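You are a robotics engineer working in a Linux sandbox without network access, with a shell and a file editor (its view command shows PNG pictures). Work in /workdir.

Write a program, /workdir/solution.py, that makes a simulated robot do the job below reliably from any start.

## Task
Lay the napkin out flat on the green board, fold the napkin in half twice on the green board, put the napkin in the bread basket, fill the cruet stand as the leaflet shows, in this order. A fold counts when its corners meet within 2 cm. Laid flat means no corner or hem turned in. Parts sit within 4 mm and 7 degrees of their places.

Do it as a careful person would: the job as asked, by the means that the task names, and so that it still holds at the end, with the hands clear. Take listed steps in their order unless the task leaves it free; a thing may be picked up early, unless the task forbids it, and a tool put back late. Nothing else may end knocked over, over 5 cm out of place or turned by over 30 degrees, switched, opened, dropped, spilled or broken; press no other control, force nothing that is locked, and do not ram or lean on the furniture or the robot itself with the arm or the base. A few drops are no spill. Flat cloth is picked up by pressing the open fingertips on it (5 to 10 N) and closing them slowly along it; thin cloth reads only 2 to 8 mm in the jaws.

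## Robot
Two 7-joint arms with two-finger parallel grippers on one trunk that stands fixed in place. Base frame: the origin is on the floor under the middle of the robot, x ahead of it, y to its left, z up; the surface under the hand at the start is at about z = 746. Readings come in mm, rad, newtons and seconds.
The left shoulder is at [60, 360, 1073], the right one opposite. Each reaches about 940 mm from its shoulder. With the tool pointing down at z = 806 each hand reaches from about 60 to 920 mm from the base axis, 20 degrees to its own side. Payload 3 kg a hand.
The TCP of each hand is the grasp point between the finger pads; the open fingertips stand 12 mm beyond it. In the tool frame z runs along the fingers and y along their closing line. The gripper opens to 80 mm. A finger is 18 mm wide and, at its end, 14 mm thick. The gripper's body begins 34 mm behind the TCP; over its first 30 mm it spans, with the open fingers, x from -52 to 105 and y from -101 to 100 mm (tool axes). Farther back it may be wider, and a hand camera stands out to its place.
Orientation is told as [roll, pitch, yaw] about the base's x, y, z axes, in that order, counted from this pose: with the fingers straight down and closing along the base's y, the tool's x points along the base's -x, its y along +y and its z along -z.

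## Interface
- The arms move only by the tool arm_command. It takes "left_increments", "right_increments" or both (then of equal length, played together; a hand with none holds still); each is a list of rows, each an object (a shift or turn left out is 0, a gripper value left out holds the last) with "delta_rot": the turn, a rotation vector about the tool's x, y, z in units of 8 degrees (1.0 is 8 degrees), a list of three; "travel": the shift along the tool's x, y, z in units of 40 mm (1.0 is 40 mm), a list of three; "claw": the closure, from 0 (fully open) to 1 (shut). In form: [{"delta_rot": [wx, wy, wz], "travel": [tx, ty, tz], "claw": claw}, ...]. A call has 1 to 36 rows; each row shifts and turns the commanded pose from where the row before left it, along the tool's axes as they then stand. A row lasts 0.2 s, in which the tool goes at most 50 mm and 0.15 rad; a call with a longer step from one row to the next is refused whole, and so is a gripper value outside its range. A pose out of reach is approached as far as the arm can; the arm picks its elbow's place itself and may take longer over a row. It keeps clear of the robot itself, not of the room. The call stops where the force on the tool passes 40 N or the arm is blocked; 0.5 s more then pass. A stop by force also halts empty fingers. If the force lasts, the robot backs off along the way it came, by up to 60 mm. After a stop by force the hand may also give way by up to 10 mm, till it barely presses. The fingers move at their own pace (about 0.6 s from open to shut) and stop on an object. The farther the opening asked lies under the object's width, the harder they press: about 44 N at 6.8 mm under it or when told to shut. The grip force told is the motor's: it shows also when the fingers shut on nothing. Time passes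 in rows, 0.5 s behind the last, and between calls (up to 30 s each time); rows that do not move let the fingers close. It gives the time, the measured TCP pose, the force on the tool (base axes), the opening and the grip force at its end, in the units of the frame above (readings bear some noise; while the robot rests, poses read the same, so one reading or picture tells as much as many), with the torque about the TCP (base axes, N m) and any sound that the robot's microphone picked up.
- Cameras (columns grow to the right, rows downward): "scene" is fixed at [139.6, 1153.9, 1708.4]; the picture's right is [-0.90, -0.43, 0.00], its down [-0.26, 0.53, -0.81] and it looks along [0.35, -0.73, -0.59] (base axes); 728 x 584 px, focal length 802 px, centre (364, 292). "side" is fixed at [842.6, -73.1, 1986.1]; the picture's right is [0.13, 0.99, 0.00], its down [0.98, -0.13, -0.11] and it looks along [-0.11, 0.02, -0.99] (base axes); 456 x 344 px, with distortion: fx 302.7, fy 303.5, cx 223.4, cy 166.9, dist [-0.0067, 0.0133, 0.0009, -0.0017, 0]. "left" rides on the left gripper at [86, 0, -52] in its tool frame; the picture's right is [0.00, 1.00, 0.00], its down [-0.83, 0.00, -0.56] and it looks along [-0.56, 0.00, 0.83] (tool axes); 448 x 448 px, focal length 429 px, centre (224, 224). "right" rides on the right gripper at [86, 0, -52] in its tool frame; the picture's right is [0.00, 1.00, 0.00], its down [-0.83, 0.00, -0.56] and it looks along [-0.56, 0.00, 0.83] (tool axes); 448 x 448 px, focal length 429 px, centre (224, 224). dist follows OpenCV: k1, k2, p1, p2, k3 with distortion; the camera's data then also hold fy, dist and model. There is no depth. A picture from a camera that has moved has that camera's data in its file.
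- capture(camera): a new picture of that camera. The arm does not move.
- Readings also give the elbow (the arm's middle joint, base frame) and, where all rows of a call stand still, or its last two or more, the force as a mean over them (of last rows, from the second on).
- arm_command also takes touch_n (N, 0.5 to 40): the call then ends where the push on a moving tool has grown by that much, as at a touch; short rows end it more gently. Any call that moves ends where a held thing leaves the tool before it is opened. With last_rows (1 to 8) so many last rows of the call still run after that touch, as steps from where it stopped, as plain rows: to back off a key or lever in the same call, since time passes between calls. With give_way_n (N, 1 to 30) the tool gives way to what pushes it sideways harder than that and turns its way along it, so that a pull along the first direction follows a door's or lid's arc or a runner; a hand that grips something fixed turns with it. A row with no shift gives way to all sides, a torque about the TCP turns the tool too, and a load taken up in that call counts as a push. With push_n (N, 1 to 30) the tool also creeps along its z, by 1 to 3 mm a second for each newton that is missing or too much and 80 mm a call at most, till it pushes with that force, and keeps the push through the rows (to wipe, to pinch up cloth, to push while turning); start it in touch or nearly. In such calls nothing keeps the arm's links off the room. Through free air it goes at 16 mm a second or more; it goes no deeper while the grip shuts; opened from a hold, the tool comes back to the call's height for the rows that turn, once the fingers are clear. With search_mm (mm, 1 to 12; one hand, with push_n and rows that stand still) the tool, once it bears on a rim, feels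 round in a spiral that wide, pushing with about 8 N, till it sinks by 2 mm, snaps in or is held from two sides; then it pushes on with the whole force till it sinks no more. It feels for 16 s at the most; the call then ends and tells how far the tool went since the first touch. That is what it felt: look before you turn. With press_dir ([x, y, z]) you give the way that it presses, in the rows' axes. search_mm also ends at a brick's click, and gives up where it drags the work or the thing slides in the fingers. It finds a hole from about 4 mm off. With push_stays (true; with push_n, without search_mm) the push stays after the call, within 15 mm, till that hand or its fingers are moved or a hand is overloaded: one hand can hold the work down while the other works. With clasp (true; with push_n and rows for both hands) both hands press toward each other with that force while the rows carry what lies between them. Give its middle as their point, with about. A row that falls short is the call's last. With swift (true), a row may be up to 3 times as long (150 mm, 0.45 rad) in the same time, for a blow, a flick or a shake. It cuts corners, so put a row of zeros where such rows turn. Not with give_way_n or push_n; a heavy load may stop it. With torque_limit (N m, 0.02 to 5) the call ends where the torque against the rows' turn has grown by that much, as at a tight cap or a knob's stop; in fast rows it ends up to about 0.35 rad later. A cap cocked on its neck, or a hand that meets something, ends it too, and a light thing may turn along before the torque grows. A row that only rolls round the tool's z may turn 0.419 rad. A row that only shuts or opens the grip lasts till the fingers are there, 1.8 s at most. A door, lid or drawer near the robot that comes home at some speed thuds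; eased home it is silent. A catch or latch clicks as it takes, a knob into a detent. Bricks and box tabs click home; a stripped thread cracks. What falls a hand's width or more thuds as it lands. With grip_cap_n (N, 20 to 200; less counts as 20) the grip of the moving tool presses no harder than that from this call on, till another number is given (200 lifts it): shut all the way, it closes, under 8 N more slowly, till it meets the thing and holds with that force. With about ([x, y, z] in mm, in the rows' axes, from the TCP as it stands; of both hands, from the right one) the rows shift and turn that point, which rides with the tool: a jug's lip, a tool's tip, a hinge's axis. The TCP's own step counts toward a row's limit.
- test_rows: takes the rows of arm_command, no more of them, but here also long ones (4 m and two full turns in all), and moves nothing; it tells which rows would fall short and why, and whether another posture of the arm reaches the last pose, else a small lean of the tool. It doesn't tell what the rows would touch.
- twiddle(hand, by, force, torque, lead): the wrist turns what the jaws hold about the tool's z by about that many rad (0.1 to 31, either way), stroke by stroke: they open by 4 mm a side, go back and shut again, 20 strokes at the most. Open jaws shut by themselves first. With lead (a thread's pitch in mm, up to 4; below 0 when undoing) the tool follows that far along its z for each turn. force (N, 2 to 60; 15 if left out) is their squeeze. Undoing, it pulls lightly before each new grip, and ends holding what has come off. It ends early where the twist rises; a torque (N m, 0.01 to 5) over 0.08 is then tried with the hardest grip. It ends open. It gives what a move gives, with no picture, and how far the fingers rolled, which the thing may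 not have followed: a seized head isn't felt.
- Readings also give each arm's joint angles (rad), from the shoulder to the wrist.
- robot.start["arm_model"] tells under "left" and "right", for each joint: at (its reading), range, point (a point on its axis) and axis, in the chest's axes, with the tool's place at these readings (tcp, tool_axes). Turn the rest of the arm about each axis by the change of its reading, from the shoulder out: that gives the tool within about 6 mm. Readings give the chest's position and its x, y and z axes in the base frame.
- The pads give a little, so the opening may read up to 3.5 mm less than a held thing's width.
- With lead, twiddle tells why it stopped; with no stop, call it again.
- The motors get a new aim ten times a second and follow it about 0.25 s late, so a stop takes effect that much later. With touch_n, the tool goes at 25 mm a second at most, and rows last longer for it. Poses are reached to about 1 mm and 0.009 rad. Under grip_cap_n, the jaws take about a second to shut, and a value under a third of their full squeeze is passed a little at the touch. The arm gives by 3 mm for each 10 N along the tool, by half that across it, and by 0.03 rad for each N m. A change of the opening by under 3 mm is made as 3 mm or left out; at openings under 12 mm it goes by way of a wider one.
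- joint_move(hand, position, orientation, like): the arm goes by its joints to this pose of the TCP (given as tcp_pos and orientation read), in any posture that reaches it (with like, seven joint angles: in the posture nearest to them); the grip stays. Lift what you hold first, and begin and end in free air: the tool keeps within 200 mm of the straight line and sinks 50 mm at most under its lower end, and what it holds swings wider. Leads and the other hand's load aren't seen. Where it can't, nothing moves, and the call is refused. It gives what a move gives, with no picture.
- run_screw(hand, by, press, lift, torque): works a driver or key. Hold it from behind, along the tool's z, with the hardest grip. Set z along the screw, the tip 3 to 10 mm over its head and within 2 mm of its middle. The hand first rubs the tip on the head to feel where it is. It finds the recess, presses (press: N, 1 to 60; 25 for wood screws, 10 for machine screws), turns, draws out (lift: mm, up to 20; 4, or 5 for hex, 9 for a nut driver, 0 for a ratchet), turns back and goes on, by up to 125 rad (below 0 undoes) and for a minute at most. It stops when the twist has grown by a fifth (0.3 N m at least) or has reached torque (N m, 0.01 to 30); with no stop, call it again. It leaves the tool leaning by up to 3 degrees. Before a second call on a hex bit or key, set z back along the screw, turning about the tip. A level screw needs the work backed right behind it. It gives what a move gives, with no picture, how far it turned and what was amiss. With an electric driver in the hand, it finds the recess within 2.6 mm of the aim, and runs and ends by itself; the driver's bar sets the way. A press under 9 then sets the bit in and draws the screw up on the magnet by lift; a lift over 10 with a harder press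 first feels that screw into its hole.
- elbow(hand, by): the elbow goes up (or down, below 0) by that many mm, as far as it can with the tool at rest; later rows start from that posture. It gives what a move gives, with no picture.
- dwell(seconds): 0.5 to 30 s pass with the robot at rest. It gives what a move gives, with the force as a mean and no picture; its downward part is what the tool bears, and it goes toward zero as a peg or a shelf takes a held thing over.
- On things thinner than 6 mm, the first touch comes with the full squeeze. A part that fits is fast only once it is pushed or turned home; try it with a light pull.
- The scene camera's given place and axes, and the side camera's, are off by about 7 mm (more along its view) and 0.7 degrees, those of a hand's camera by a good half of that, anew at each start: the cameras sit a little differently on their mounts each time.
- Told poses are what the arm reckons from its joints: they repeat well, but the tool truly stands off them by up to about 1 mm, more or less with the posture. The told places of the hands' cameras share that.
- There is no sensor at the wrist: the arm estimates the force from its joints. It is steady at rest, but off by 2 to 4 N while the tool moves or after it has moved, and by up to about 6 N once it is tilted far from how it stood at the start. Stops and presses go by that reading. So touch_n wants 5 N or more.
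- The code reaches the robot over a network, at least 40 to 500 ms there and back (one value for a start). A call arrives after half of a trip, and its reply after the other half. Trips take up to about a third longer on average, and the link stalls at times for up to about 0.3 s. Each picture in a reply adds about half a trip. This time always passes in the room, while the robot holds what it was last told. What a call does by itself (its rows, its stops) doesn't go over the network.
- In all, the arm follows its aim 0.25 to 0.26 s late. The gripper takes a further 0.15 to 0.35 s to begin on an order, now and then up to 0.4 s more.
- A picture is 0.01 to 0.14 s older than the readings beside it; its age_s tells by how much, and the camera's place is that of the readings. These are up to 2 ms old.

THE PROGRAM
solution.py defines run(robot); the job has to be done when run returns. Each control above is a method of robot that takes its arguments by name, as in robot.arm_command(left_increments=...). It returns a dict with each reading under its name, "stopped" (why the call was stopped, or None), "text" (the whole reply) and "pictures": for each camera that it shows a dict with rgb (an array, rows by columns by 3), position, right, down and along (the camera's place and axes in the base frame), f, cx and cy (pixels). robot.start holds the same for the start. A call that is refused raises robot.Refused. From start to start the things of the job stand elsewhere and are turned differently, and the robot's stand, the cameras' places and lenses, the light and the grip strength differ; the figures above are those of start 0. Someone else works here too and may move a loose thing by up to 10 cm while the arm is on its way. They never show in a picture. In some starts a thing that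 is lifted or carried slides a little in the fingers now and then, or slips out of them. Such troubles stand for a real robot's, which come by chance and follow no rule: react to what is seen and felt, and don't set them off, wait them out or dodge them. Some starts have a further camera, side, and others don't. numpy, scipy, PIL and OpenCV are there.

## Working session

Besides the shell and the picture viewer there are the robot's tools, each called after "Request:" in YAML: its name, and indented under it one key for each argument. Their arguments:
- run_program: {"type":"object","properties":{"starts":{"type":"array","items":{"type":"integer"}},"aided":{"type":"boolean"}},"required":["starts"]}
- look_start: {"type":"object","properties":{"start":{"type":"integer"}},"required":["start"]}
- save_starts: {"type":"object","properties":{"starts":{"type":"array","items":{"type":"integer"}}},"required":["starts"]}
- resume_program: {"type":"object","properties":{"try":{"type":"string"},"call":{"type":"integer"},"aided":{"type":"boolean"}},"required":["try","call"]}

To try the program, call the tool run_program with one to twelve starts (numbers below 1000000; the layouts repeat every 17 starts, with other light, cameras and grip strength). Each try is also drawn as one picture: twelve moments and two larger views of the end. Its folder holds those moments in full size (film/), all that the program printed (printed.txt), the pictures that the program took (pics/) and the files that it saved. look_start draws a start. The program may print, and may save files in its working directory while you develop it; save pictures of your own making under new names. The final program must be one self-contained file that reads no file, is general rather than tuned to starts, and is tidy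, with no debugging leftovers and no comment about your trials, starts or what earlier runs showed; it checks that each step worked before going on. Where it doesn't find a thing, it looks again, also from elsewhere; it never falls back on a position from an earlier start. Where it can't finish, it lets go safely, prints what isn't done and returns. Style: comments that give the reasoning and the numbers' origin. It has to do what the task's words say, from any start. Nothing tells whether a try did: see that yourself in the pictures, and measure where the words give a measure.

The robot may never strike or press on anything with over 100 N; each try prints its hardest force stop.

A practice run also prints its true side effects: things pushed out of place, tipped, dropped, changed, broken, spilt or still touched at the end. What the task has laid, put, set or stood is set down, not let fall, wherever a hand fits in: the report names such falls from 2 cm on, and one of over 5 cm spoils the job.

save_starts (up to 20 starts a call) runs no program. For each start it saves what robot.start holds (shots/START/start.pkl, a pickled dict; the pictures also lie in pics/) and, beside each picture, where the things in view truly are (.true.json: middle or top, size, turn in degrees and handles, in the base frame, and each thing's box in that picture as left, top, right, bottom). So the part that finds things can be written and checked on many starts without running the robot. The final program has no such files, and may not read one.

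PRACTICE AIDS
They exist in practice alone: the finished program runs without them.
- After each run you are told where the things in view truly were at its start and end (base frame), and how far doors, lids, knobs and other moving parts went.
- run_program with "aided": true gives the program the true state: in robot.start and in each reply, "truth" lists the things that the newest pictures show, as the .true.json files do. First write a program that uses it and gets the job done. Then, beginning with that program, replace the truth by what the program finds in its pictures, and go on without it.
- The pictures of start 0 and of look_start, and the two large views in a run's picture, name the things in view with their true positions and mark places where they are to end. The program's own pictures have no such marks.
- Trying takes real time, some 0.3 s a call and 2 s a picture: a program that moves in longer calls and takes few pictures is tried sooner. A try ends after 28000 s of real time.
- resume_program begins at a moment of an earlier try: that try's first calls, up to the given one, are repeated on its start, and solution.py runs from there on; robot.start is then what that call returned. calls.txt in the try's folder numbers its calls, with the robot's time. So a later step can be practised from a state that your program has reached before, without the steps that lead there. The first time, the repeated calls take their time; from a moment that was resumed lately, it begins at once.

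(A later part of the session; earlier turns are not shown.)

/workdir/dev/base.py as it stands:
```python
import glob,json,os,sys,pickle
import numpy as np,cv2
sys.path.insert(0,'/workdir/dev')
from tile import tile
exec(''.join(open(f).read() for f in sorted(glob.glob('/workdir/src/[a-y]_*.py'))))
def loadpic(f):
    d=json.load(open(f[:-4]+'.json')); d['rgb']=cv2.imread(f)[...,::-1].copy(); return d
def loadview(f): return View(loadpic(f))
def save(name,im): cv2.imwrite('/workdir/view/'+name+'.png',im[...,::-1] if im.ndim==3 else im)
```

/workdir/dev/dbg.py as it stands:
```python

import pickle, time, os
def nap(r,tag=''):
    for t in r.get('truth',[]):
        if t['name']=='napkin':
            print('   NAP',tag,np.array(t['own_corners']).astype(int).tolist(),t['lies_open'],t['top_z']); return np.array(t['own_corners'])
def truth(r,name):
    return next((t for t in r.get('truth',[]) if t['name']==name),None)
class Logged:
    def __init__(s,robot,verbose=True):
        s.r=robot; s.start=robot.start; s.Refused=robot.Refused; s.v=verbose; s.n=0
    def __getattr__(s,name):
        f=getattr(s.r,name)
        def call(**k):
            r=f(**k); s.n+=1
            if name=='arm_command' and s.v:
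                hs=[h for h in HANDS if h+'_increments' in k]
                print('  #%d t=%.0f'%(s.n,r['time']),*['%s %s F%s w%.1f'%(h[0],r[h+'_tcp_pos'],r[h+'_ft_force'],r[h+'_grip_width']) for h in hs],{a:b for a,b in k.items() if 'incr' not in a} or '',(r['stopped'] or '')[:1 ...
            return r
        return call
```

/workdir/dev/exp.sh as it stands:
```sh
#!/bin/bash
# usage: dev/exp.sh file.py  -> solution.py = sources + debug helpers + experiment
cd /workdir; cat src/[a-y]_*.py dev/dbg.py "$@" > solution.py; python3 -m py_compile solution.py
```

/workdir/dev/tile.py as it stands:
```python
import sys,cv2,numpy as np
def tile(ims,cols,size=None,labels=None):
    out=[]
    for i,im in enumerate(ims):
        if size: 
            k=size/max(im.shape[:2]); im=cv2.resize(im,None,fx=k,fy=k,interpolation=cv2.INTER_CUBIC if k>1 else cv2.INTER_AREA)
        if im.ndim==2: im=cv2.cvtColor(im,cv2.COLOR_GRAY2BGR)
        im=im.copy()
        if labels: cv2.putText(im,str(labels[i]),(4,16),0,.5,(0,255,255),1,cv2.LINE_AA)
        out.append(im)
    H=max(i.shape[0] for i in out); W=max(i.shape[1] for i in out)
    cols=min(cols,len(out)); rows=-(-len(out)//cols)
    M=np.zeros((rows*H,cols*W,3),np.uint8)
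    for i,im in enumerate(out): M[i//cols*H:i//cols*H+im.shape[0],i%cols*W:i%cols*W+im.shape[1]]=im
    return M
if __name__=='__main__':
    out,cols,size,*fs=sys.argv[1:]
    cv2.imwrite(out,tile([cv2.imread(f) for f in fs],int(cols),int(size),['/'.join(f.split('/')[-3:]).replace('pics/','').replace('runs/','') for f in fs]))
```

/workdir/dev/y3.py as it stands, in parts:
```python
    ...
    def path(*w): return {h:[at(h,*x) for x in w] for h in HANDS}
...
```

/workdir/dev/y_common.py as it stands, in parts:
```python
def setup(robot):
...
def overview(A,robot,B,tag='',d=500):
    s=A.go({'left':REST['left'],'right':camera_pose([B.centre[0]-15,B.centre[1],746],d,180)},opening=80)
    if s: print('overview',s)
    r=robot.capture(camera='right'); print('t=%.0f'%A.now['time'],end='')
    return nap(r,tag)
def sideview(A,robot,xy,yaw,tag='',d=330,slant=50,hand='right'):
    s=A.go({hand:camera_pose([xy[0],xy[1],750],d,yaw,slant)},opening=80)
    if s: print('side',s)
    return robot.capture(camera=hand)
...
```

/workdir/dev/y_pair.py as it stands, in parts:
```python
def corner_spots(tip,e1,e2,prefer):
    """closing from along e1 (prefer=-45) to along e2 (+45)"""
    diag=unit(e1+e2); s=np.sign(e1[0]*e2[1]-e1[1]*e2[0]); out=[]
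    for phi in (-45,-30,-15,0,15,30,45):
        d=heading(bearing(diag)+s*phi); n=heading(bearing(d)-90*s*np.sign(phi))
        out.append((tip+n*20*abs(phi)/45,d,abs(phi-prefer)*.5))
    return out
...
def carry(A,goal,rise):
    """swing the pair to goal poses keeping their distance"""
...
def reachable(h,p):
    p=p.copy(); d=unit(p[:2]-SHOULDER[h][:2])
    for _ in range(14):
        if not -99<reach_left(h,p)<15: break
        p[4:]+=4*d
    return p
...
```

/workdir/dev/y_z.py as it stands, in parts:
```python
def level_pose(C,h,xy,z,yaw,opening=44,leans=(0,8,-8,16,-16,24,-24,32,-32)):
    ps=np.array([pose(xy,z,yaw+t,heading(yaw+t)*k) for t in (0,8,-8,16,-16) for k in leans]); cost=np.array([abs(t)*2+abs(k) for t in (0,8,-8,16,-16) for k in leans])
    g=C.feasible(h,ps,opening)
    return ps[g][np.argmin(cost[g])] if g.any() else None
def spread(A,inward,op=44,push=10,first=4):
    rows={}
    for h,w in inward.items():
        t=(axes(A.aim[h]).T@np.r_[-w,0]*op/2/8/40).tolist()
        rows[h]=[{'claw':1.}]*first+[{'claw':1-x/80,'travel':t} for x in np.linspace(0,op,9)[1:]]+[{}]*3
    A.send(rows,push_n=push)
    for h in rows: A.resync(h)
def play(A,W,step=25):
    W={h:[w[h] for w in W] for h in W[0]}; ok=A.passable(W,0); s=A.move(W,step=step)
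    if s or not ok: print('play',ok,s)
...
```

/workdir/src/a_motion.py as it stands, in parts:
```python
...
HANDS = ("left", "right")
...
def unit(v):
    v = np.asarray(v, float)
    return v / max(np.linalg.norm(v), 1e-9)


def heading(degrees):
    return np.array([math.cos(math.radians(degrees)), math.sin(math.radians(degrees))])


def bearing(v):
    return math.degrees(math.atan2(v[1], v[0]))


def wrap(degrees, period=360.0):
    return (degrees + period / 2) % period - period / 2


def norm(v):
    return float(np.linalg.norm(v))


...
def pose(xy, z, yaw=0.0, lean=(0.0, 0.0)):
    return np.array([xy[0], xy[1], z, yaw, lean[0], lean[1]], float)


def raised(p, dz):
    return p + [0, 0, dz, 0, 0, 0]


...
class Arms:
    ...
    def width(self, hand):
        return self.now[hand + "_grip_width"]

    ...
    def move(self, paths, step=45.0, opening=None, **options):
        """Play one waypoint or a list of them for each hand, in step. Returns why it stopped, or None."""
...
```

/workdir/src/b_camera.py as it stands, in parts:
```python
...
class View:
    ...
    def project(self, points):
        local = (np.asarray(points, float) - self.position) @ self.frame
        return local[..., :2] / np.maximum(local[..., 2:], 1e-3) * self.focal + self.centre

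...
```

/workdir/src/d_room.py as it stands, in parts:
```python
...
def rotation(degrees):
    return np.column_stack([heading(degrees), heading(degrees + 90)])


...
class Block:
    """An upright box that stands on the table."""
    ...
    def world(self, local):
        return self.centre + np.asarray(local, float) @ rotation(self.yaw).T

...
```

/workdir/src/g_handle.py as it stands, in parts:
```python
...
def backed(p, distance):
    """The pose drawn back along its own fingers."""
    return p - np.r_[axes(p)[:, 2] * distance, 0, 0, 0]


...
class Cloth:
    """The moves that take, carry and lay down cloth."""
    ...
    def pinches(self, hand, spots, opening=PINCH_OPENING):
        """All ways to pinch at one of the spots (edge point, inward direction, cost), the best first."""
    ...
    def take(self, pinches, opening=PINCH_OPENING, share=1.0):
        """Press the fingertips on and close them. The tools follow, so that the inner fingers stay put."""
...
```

View /workdir/view/a.png

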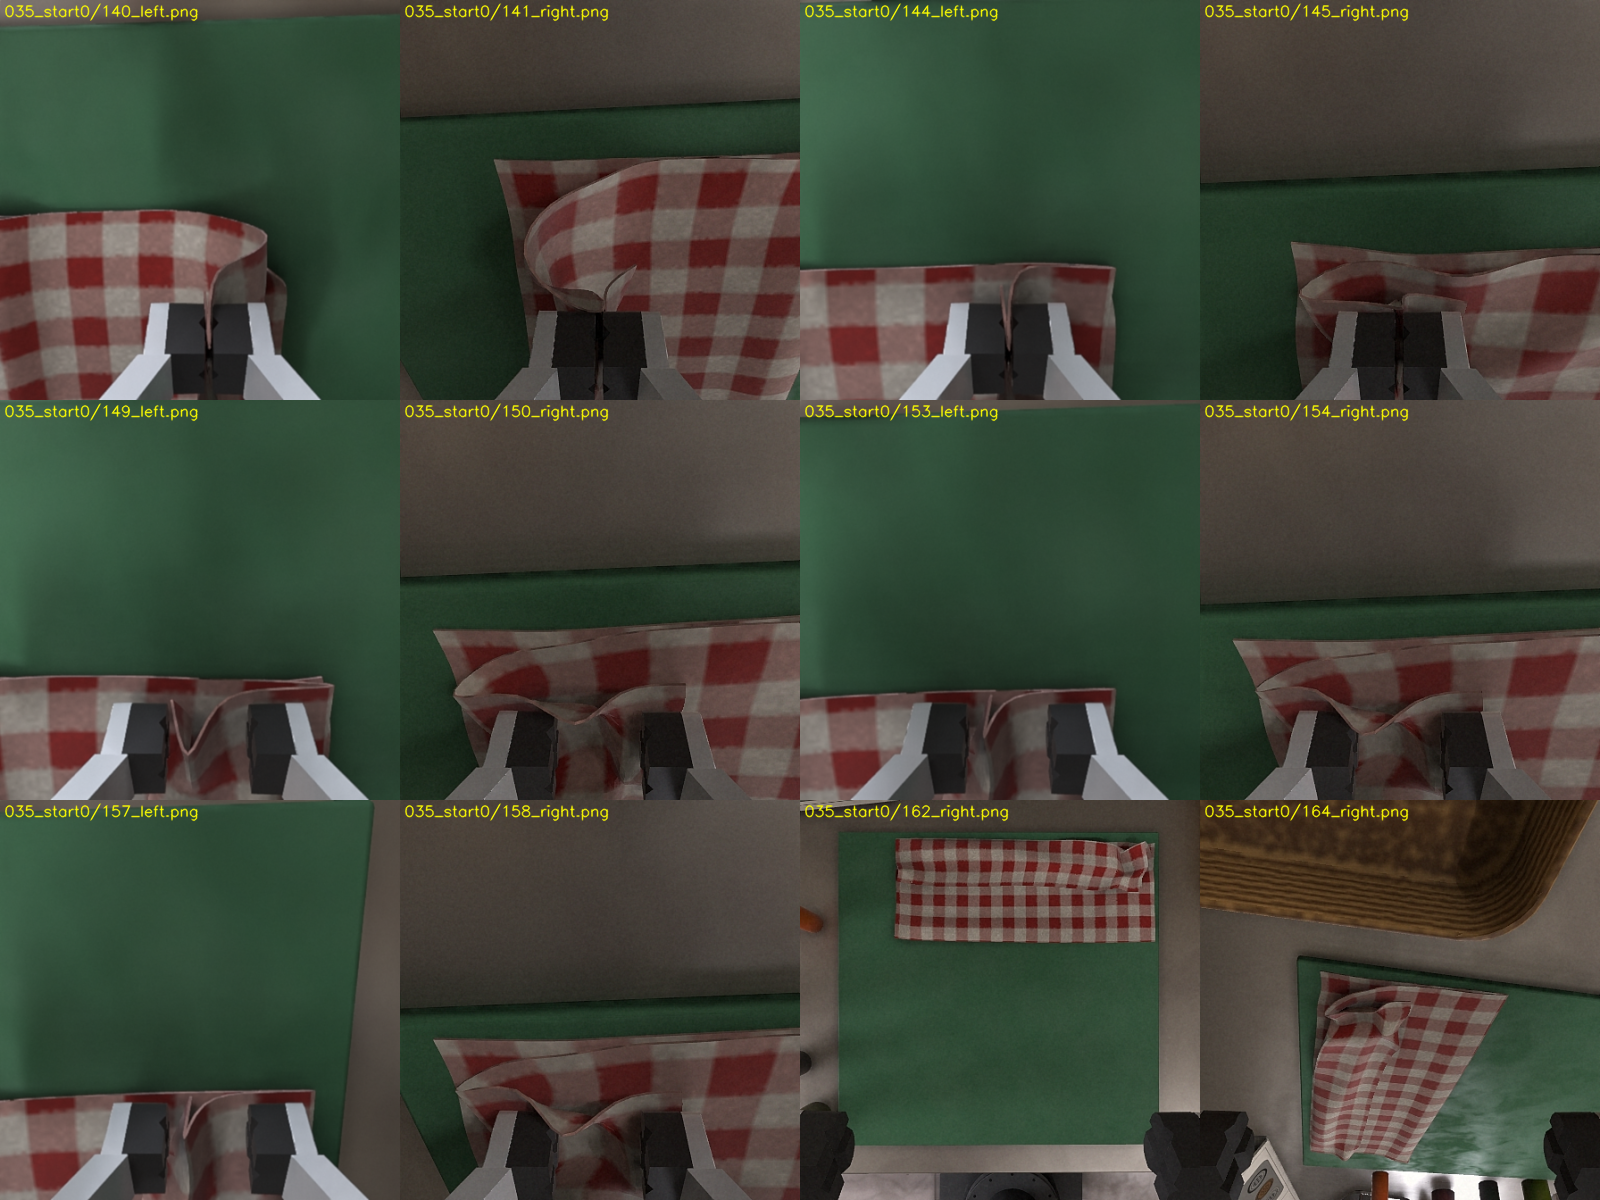

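```bash
cd /workdir; cat >> dev/y_z.py <<'E'
def zfold1t(A,C,robot,K,held,free,travel,hem,S,push=10,toe=25,base=52):
    o={'left':'right','right':'left'}; t=heading(travel); b1=wrap(travel-90-90,180)+90
    b0=bearing(K[held['left']]-K[held['right']]); rho=wrap(b1-b0); P={};off={};Q={}; side={'left':1,'right':-1}
    for h,k in zip(HANDS,(1,-1)):
        i=held[h]; e1=unit(K[held[o[h]]]-K[i]); e2=heading(bearing(e1)+90); e2*=np.sign(e2@(K[free[h]]-K[i]))
        for p in C.pinches(h,[(K[i]+22*e1,e2,0)]):
            f=rotation(rho)@(22*e1+base*e2)
            q=level_pose(C,h,hem+k*164*heading(b1)+f,763,p.pose[3]+rho,leans=(p.pose[4:]@heading(p.pose[3]),))
            if q is not None: P[h],off[h],Q[h]=p,f,q; break
    print('P',[P[h].pose.round().tolist() for h in HANDS],'Q',[Q[h].round().tolist() for h in HANDS])
    ok=C.take(P); print(ok,[A.width(h) for h in HANDS])
    if not ok: raise SystemExit
    s=dict(A.aim); L=336-base
    def at(d,z,k=0,lean=0):
        out={}
        for h in HANDS:
            q=Q[h]+np.r_[-t*(d-base)-side[h]*heading(b1)*7*k,z,side[h]*toe*k,t*lean]; out[h]=reachable(h,q)
        return out
    A.move({h:raised(A.aim[h],25) for h in HANDS},step=15)
    play(A,[{h:s[h]+np.r_[e2*L*.35,L*.75,0,0,0] for h in HANDS},{h:s[h]+np.r_[e2*L*.35,L+25,0,0,0] for h in HANDS}],35)
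    carry(A,at(-25,L+25,1),0); S('hang'); [robot.capture(camera=h) for h in HANDS]
    r=176-base
    play(A,[at(-15,L,1),at(40,L-40,1),at(130,L-100,.5),at(190,r+15),at(175,r+2)]); K=S('laid')[:,:2]
    k=(K[free['left']]+K[free['right']])/2
    k=K[free['right']]+heading(b1)*166
    mid=(Q['left'][:2]+Q['right'][:2])/2
    for h in HANDS: Q[h][:2]+=k-t*base-mid
    play(A,[at(160+(r-14)*math.cos(a),14+(r-14)*math.sin(a),0,k) for a,k in zip(np.radians([90,110,130,150,166]),(0,5,10,15,18))]); K=S('near')[:,:2]
    [robot.capture(camera=h) for h in HANDS]
    play(A,[at(base-3,12,0,12),at(base,0)],10)
    S('down'); [robot.capture(camera=h) for h in HANDS]
    spread(A,{h:rotation(A.aim[h][3]-P[h].pose[3])@P[h].inward for h in HANDS},push=push); S('open')
    A.move({h:backed(A.aim[h],45) for h in HANDS},step=25)
E
cat > dev/y12.py <<'E'
def run(robot):
    robot=Logged(robot,0); A,B=setup(robot); C=Cloth(A,B)
    S=lambda tag:nap(robot.capture(camera='scene'),tag)
    A.obstacles=A.obstacles[1:]+[Block(B.world((0,628)),0,(600,400),885)]
    K=S('start')[:,:2]
    zfold1t(A,C,robot,K,{'left':0,'right':1},{'left':3,'right':2},180,B.world((-140,-15)),S)
    overview(A,robot,B)
    sideview(A,robot,B.world((-80,-150)),100,d=240,slant=55)
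E
dev/exp.sh dev/y_common.py dev/y_pair.py dev/y_z.py dev/y12.py; grep -n capture runs/034_start0/calls.txt | tail -18 | head -8
```

```text
90:90 164.1 s capture
92:92 169.8 s capture
93:93 170.2 s capture
94:94 170.6 s capture
98:98 182.9 s capture
101:101 187.3 s capture
105:105 197.9 s capture
108:108 201.0 s capture
```

Request:
resume_program:
  try: "034_start0"
  call: 108
  aided: true

```text
start 0: the program ran to its end; ended at 245 s after 29 calls; force stops 0; side effects: none; picture: runs/036_start0/film.png
truly, at the start (base frame, mm): napkin middle [586.0, -309.0, 758.0], its own corners [[638.0, -295.0, 740.0], [674.0, -344.0, 762.0], [602.0, -392.0, 778.0], [512.0, -215.0, 741.0]], 29% lying open; green board top [645.0, 40.0, 746.0], turned 90.0 degrees; bread basket top [860.0, -352.0, 745.0], turned -89.0 degrees; cruet stand middle [739.0, 482.0, 796.0], turned -112.0 degrees; oil cruet middle [476.0, 279.0, 810.0], turned -132.0 degrees; chilli oil bottle middle [731.0, 284.0, 789.0], turned -150.0 degrees; vinegar cruet middle [606.0, 373.0, 810.0], turned -104.0 degrees; salt shaker middle [603.0, 552.0, 773.0], turned 129.0 degrees; toothpick holder middle [612.0, 479.0, 771.0], turned -154.0 degrees; pepper shaker middle [548.0, 302.0, 773.0], turned 99.0 degrees; cruet stand leaflet middle [965.0, 375.0, 873.0], turned -84.0 degrees
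truly, at the end (base frame, mm): napkin middle [528.0, 32.0, 747.0], its own corners [[486.0, 196.0, 749.0], [490.0, -135.0, 750.0], [455.0, -136.0, 747.0], [454.0, 196.0, 747.0]], 46% lying open; green board top [645.0, 40.0, 746.0], turned 90.0 degrees; bread basket top [860.0, -352.0, 745.0], turned -89.0 degrees; cruet stand middle [739.0, 482.0, 796.0], turned -112.0 degrees; oil cruet middle [476.0, 279.0, 810.0], turned -132.0 degrees; chilli oil bottle middle [731.0, 284.0, 789.0], turned -150.0 degrees; vinegar cruet middle [606.0, 373.0, 810.0], turned -104.0 degrees; salt shaker middle [603.0, 552.0, 773.0], turned 129.0 degrees; toothpick holder middle [612.0, 479.0, 771.0], turned -154.0 degrees; pepper shaker middle [548.0, 302.0, 773.0], turned 99.0 degrees; bread basket middle [860.0, -352.0, 760.0], turned -89.0 degrees
   NAP start [[469, 190, 747], [451, -131, 749], [782, -152, 747], [791, 183, 755]] 0.98 758.0
P [[497.0, 166.0, 760.0, -93.0, 1.0, 16.0], [481.0, -111.0, 760.0, 87.0, 0.0, 0.0]] Q [[557.0, 167.0, 763.0, -90.0, -0.0, 16.0], [557.0, -117.0, 763.0, 90.0, 0.0, 0.0]]
True [2.0, 2.2]
carry True None
   NAP hang [[477, 187, 1042], [465, -131, 1045], [473, -137, 772], [502, 185, 781]] 0.06 1076.0
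   NAP laid [[682, 191, 859], [676, -137, 859], [495, -137, 747], [504, 198, 747]] 0.57 893.0
   NAP near [[527, 195, 786], [531, -135, 783], [497, -136, 747], [502, 199, 747]] 0.47 808.0
   NAP down [[530, 195, 749], [530, -135, 750], [497, -136, 747], [497, 195, 747]] 0.46 767.0
   NAP open [[481, 193, 750], [488, -135, 748], [456, -136, 747], [457, 197, 747]] 0.47 763.0
t=240   NAP  [[486, 196, 749], [490, -135, 750], [455, -136, 747], [454, 196, 747]] 0.46 756.0
```

```bash
cd /workdir; python3 dev/tile.py view/a.png 4 400 $(ls runs/036_start0/pics/*_{left,right}.png | sort | tail -8)
```

```text
(no output)
```

View /workdir/view/a.png

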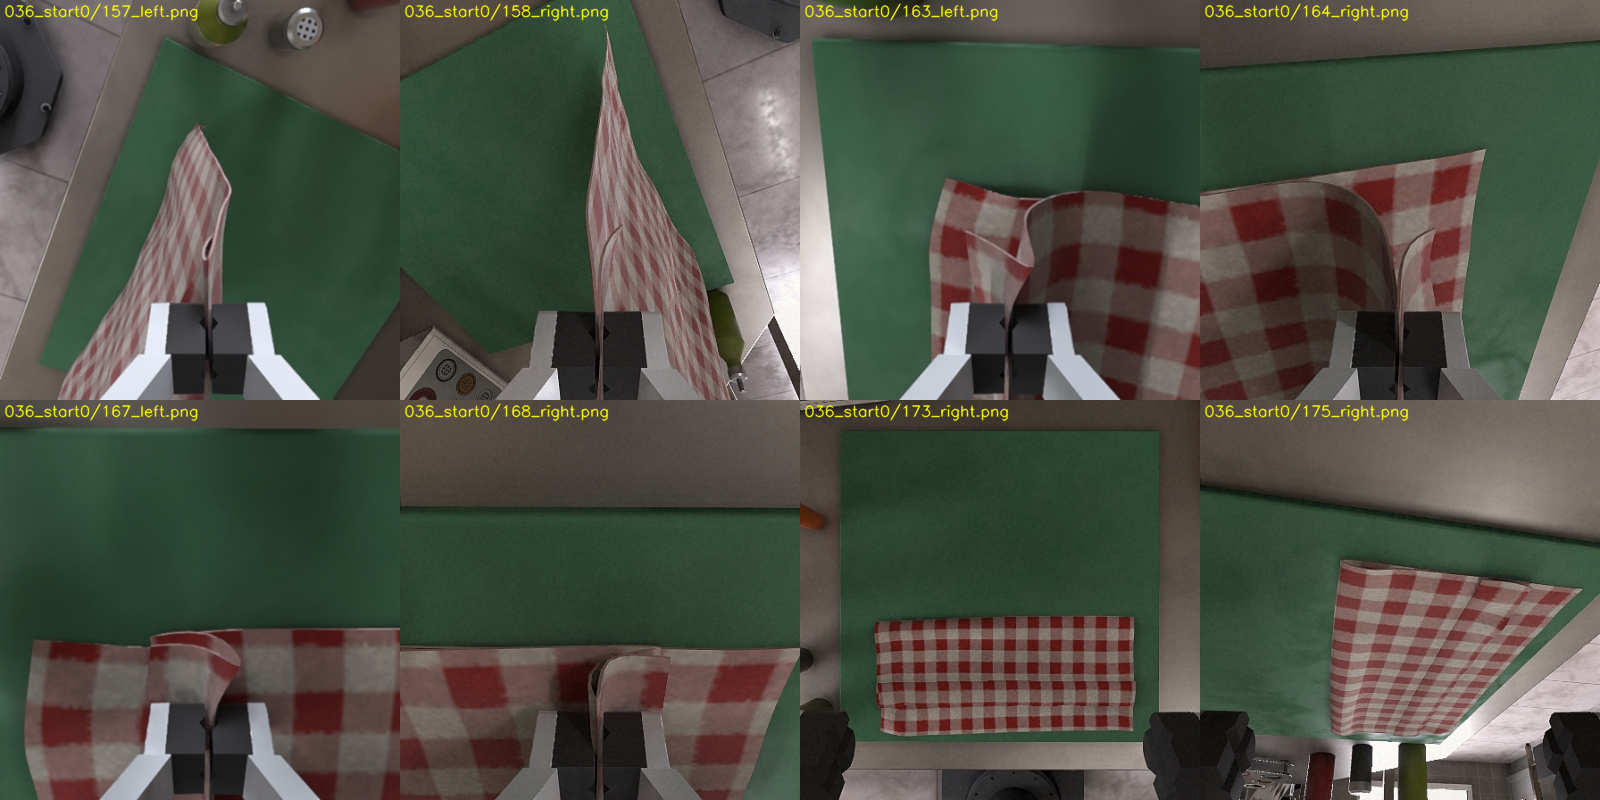

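```bash
cd /workdir; cat > dev/w1.py <<'E'
from base import *
def rect(v,z,x0,x1,y0,y1,k=1.0):
    xs=np.arange(x1,x0,-1/k); ys=np.arange(y1,y0,-1/k)
    P=np.stack([*np.meshgrid(xs,ys,indexing='ij'),np.full((len(xs),len(ys)),z)],-1)
    p=v.project(P).astype(np.float32)
    return cv2.remap(v.rgb,p[...,0],p[...,1],cv2.INTER_CUBIC)
ims=[];L=[]
for r in ('027','029','030','032','034','036'):
    fs=[f for f in sorted(glob.glob(f'/workdir/runs/{r}_start0/pics/*_right.png')) if json.load(open(f[:-4]+'.json'))['position'][2]>1200]
    v=loadview(fs[-1]); im=rect(v,750,400,800,-200,260)
    for x in range(0,400,20): cv2.line(im,(0,x),(8 if x%100 else 20,x),(255,255,0))
    f=im.astype(float); m=((f[...,0]-f[...,1])/(f[...,0]+f[...,1]+1)>-.06); m[:,:25]=0; m[:,-40:]=0; m[355:]=0
    lab,n=ndimage.label(m); m=lab==np.argmax(np.bincount(lab[lab>0]))
    print(r,cv2.minAreaRect(np.argwhere(m).astype(np.float32))[1],[int(m[:,c].sum()) for c in range(90,390,40)])
    ims.append(im[...,::-1]);L.append(r)
cv2.imwrite('/workdir/view/a.png',tile(ims,3,None,L))
E
cd dev; python3 w1.py
```

```text
027 (343.2760009765625, 164.80052185058594) [73, 173, 180, 182, 183, 184, 186, 154]
029 (168.99996948242188, 174.99996948242188) [0, 0, 168, 169, 170, 168, 41, 0]
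030 (179.2811737060547, 172.3857421875) [0, 0, 165, 177, 178, 174, 0, 0]
032 (344.201171875, 164.72671508789062) [152, 161, 162, 162, 160, 159, 156, 152]
034 (334.88067626953125, 184.8298797607422) [158, 184, 182, 181, 172, 168, 167, 165]
036 (152.88294982910156, 338.36822509765625) [150, 150, 152, 151, 151, 150, 150, 148]
```

```bash
cd /workdir; cat >> dev/y_z.py <<'E'
def zfold1d(A,C,robot,K,held,free,travel,hem,S,push=10,toe=55,base=36,slack=16,path=((200,138),(172,124),(130,108),(98,76),(70,38),(46,13)),over=3):
    o={'left':'right','right':'left'}; t=heading(travel); b1=wrap(travel-90-90,180)+90
    b0=bearing(K[held['left']]-K[held['right']]); rho=wrap(b1-b0); P={};Q={}; side={'left':1,'right':-1}
    for h,k in zip(HANDS,(1,-1)):
        i=held[h]; e1=unit(K[held[o[h]]]-K[i]); e2=heading(bearing(e1)+90); e2*=np.sign(e2@(K[free[h]]-K[i]))
        for p in C.pinches(h,corner_spots(K[i],e1,e2,0)):
            q=level_pose(C,h,hem+k*168*heading(b1)+rotation(rho)@(base*e1+base*e2),763,p.pose[3]+rho)
            if q is not None: P[h],Q[h]=p,q; break
    print('P',[P[h].pose.round().tolist() for h in HANDS],'Q',[Q[h].round().tolist() for h in HANDS])
    ok=C.take(P); print(ok,[A.width(h) for h in HANDS],'apart',norm(A.aim['left'][:2]-A.aim['right'][:2]))
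    if not ok: raise SystemExit
    s=dict(A.aim); L=296
    def at(d,z,k=0,j=0):
        out={}
        for h in HANDS:
            q=Q[h]+np.r_[-t*(d-base)-side[h]*heading(b1)*slack/2*k,z,side[h]*toe*k,0,0]; q[4:]*=j; out[h]=reachable(h,q)
        return out
    A.move({h:raised(A.aim[h],25) for h in HANDS},step=15)
    play(A,[{h:s[h]+np.r_[e2*L*.35,L*.75,0,0,0] for h in HANDS},{h:s[h]+np.r_[e2*L*.35,L+25,0,0,0] for h in HANDS}],35)
    carry(A,at(-25,L+20,1),0); S('hang'); [robot.capture(camera=h) for h in HANDS]
    play(A,[at(-15,L-5,1),at(40,L-45,1),at(130,L-105,.5),at(*path[0])]); K=S('laid')[:,:2]
    k=(K[free['left']]+K[free['right']])/2; line=bearing(K[free['left']]-K[free['right']]); half=norm(Q['left'][:2]-Q['right'][:2])/2
    for h in HANDS: Q[h][:2]=k-t*(base-over)+side[h]*half*heading(line)
    play(A,[at(d,z,0,j) for (d,z),j in zip(path[1:-1],(0,.5,1,1))]); K=S('near')[:,:2]
    [robot.capture(camera=h) for h in HANDS]
    play(A,[at(*path[-1],0,1),at(base,0,0,1)],10)
    S('down'); [robot.capture(camera=h) for h in HANDS]
    spread(A,{h:rotation(A.aim[h][3]-P[h].pose[3])@P[h].inward for h in HANDS},push=push); S('open')
    A.move({h:backed(A.aim[h],45) for h in HANDS},step=25)
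E
sed -i 's/zfold1t/zfold1d/' dev/y12.py
dev/exp.sh dev/y_common.py dev/y_pair.py dev/y_z.py dev/y12.py
```

```text
(no output)
```

Request:
resume_program:
  try: "034_start0"
  call: 108
  aided: true

```text
start 0: the program ran to its end; ended at 253 s after 29 calls; force stops 0; side effects: none; picture: runs/037_start0/film.png
truly, at the start (base frame, mm): napkin middle [586.0, -309.0, 758.0], its own corners [[638.0, -295.0, 740.0], [674.0, -344.0, 762.0], [602.0, -392.0, 778.0], [512.0, -215.0, 741.0]], 29% lying open; green board top [645.0, 40.0, 746.0], turned 90.0 degrees; bread basket top [860.0, -352.0, 745.0], turned -89.0 degrees; cruet stand middle [739.0, 482.0, 796.0], turned -112.0 degrees; oil cruet middle [476.0, 279.0, 810.0], turned -132.0 degrees; chilli oil bottle middle [731.0, 284.0, 789.0], turned -150.0 degrees; vinegar cruet middle [606.0, 373.0, 810.0], turned -104.0 degrees; salt shaker middle [603.0, 552.0, 773.0], turned 129.0 degrees; toothpick holder middle [612.0, 479.0, 771.0], turned -154.0 degrees; pepper shaker middle [548.0, 302.0, 773.0], turned 99.0 degrees; cruet stand leaflet middle [965.0, 375.0, 873.0], turned -84.0 degrees
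truly, at the end (base frame, mm): napkin middle [579.0, 11.0, 747.0], its own corners [[487.0, 164.0, 747.0], [519.0, -159.0, 748.0], [507.0, -160.0, 747.0], [491.0, 177.0, 747.0]], 51% lying open; green board top [645.0, 40.0, 746.0], turned 90.0 degrees; bread basket top [860.0, -352.0, 745.0], turned -89.0 degrees; cruet stand middle [739.0, 482.0, 796.0], turned -112.0 degrees; oil cruet middle [476.0, 279.0, 810.0], turned -132.0 degrees; chilli oil bottle middle [731.0, 284.0, 789.0], turned -150.0 degrees; vinegar cruet middle [606.0, 373.0, 810.0], turned -104.0 degrees; salt shaker middle [603.0, 552.0, 773.0], turned 129.0 degrees; toothpick holder middle [612.0, 479.0, 771.0], turned -154.0 degrees; pepper shaker middle [548.0, 302.0, 773.0], turned 99.0 degrees; bread basket middle [860.0, -352.0, 760.0], turned -89.0 degrees
   NAP start [[469, 190, 747], [451, -131, 749], [782, -152, 747], [791, 183, 755]] 0.98 758.0
P [[490.0, 169.0, 760.0, 57.0, 0.0, 0.0], [473.0, -112.0, 760.0, -48.0, 0.0, -0.0]] Q [[541.0, 157.0, 763.0, 60.0, 0.0, 0.0], [541.0, -107.0, 763.0, -45.0, 0.0, -0.0]]
True [2.0, 2.2] apart 254.65121244557233
carry True None
   NAP hang [[468, 141, 1061], [474, -102, 1059], [474, -155, 776], [509, 171, 772]] 0.11 1082.0
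   NAP laid [[689, 159, 880], [703, -110, 880], [522, -161, 747], [505, 173, 747]] 0.62 903.0
   NAP near [[558, 141, 779], [584, -129, 781], [518, -163, 747], [516, 171, 747]] 0.51 804.0
   NAP down [[522, 142, 748], [550, -129, 747], [517, -161, 747], [515, 176, 747]] 0.49 766.0
   NAP open [[486, 160, 747], [520, -158, 747], [508, -160, 746], [491, 181, 746]] 0.51 762.0
t=248   NAP  [[487, 164, 747], [519, -159, 748], [507, -160, 747], [491, 177, 747]] 0.51 759.0
```

```bash
cd /workdir; python3 dev/tile.py view/a.png 4 400 $(ls runs/037_start0/pics/*_{left,right}.png | sort | tail -8)
```

```text
(no output)
```

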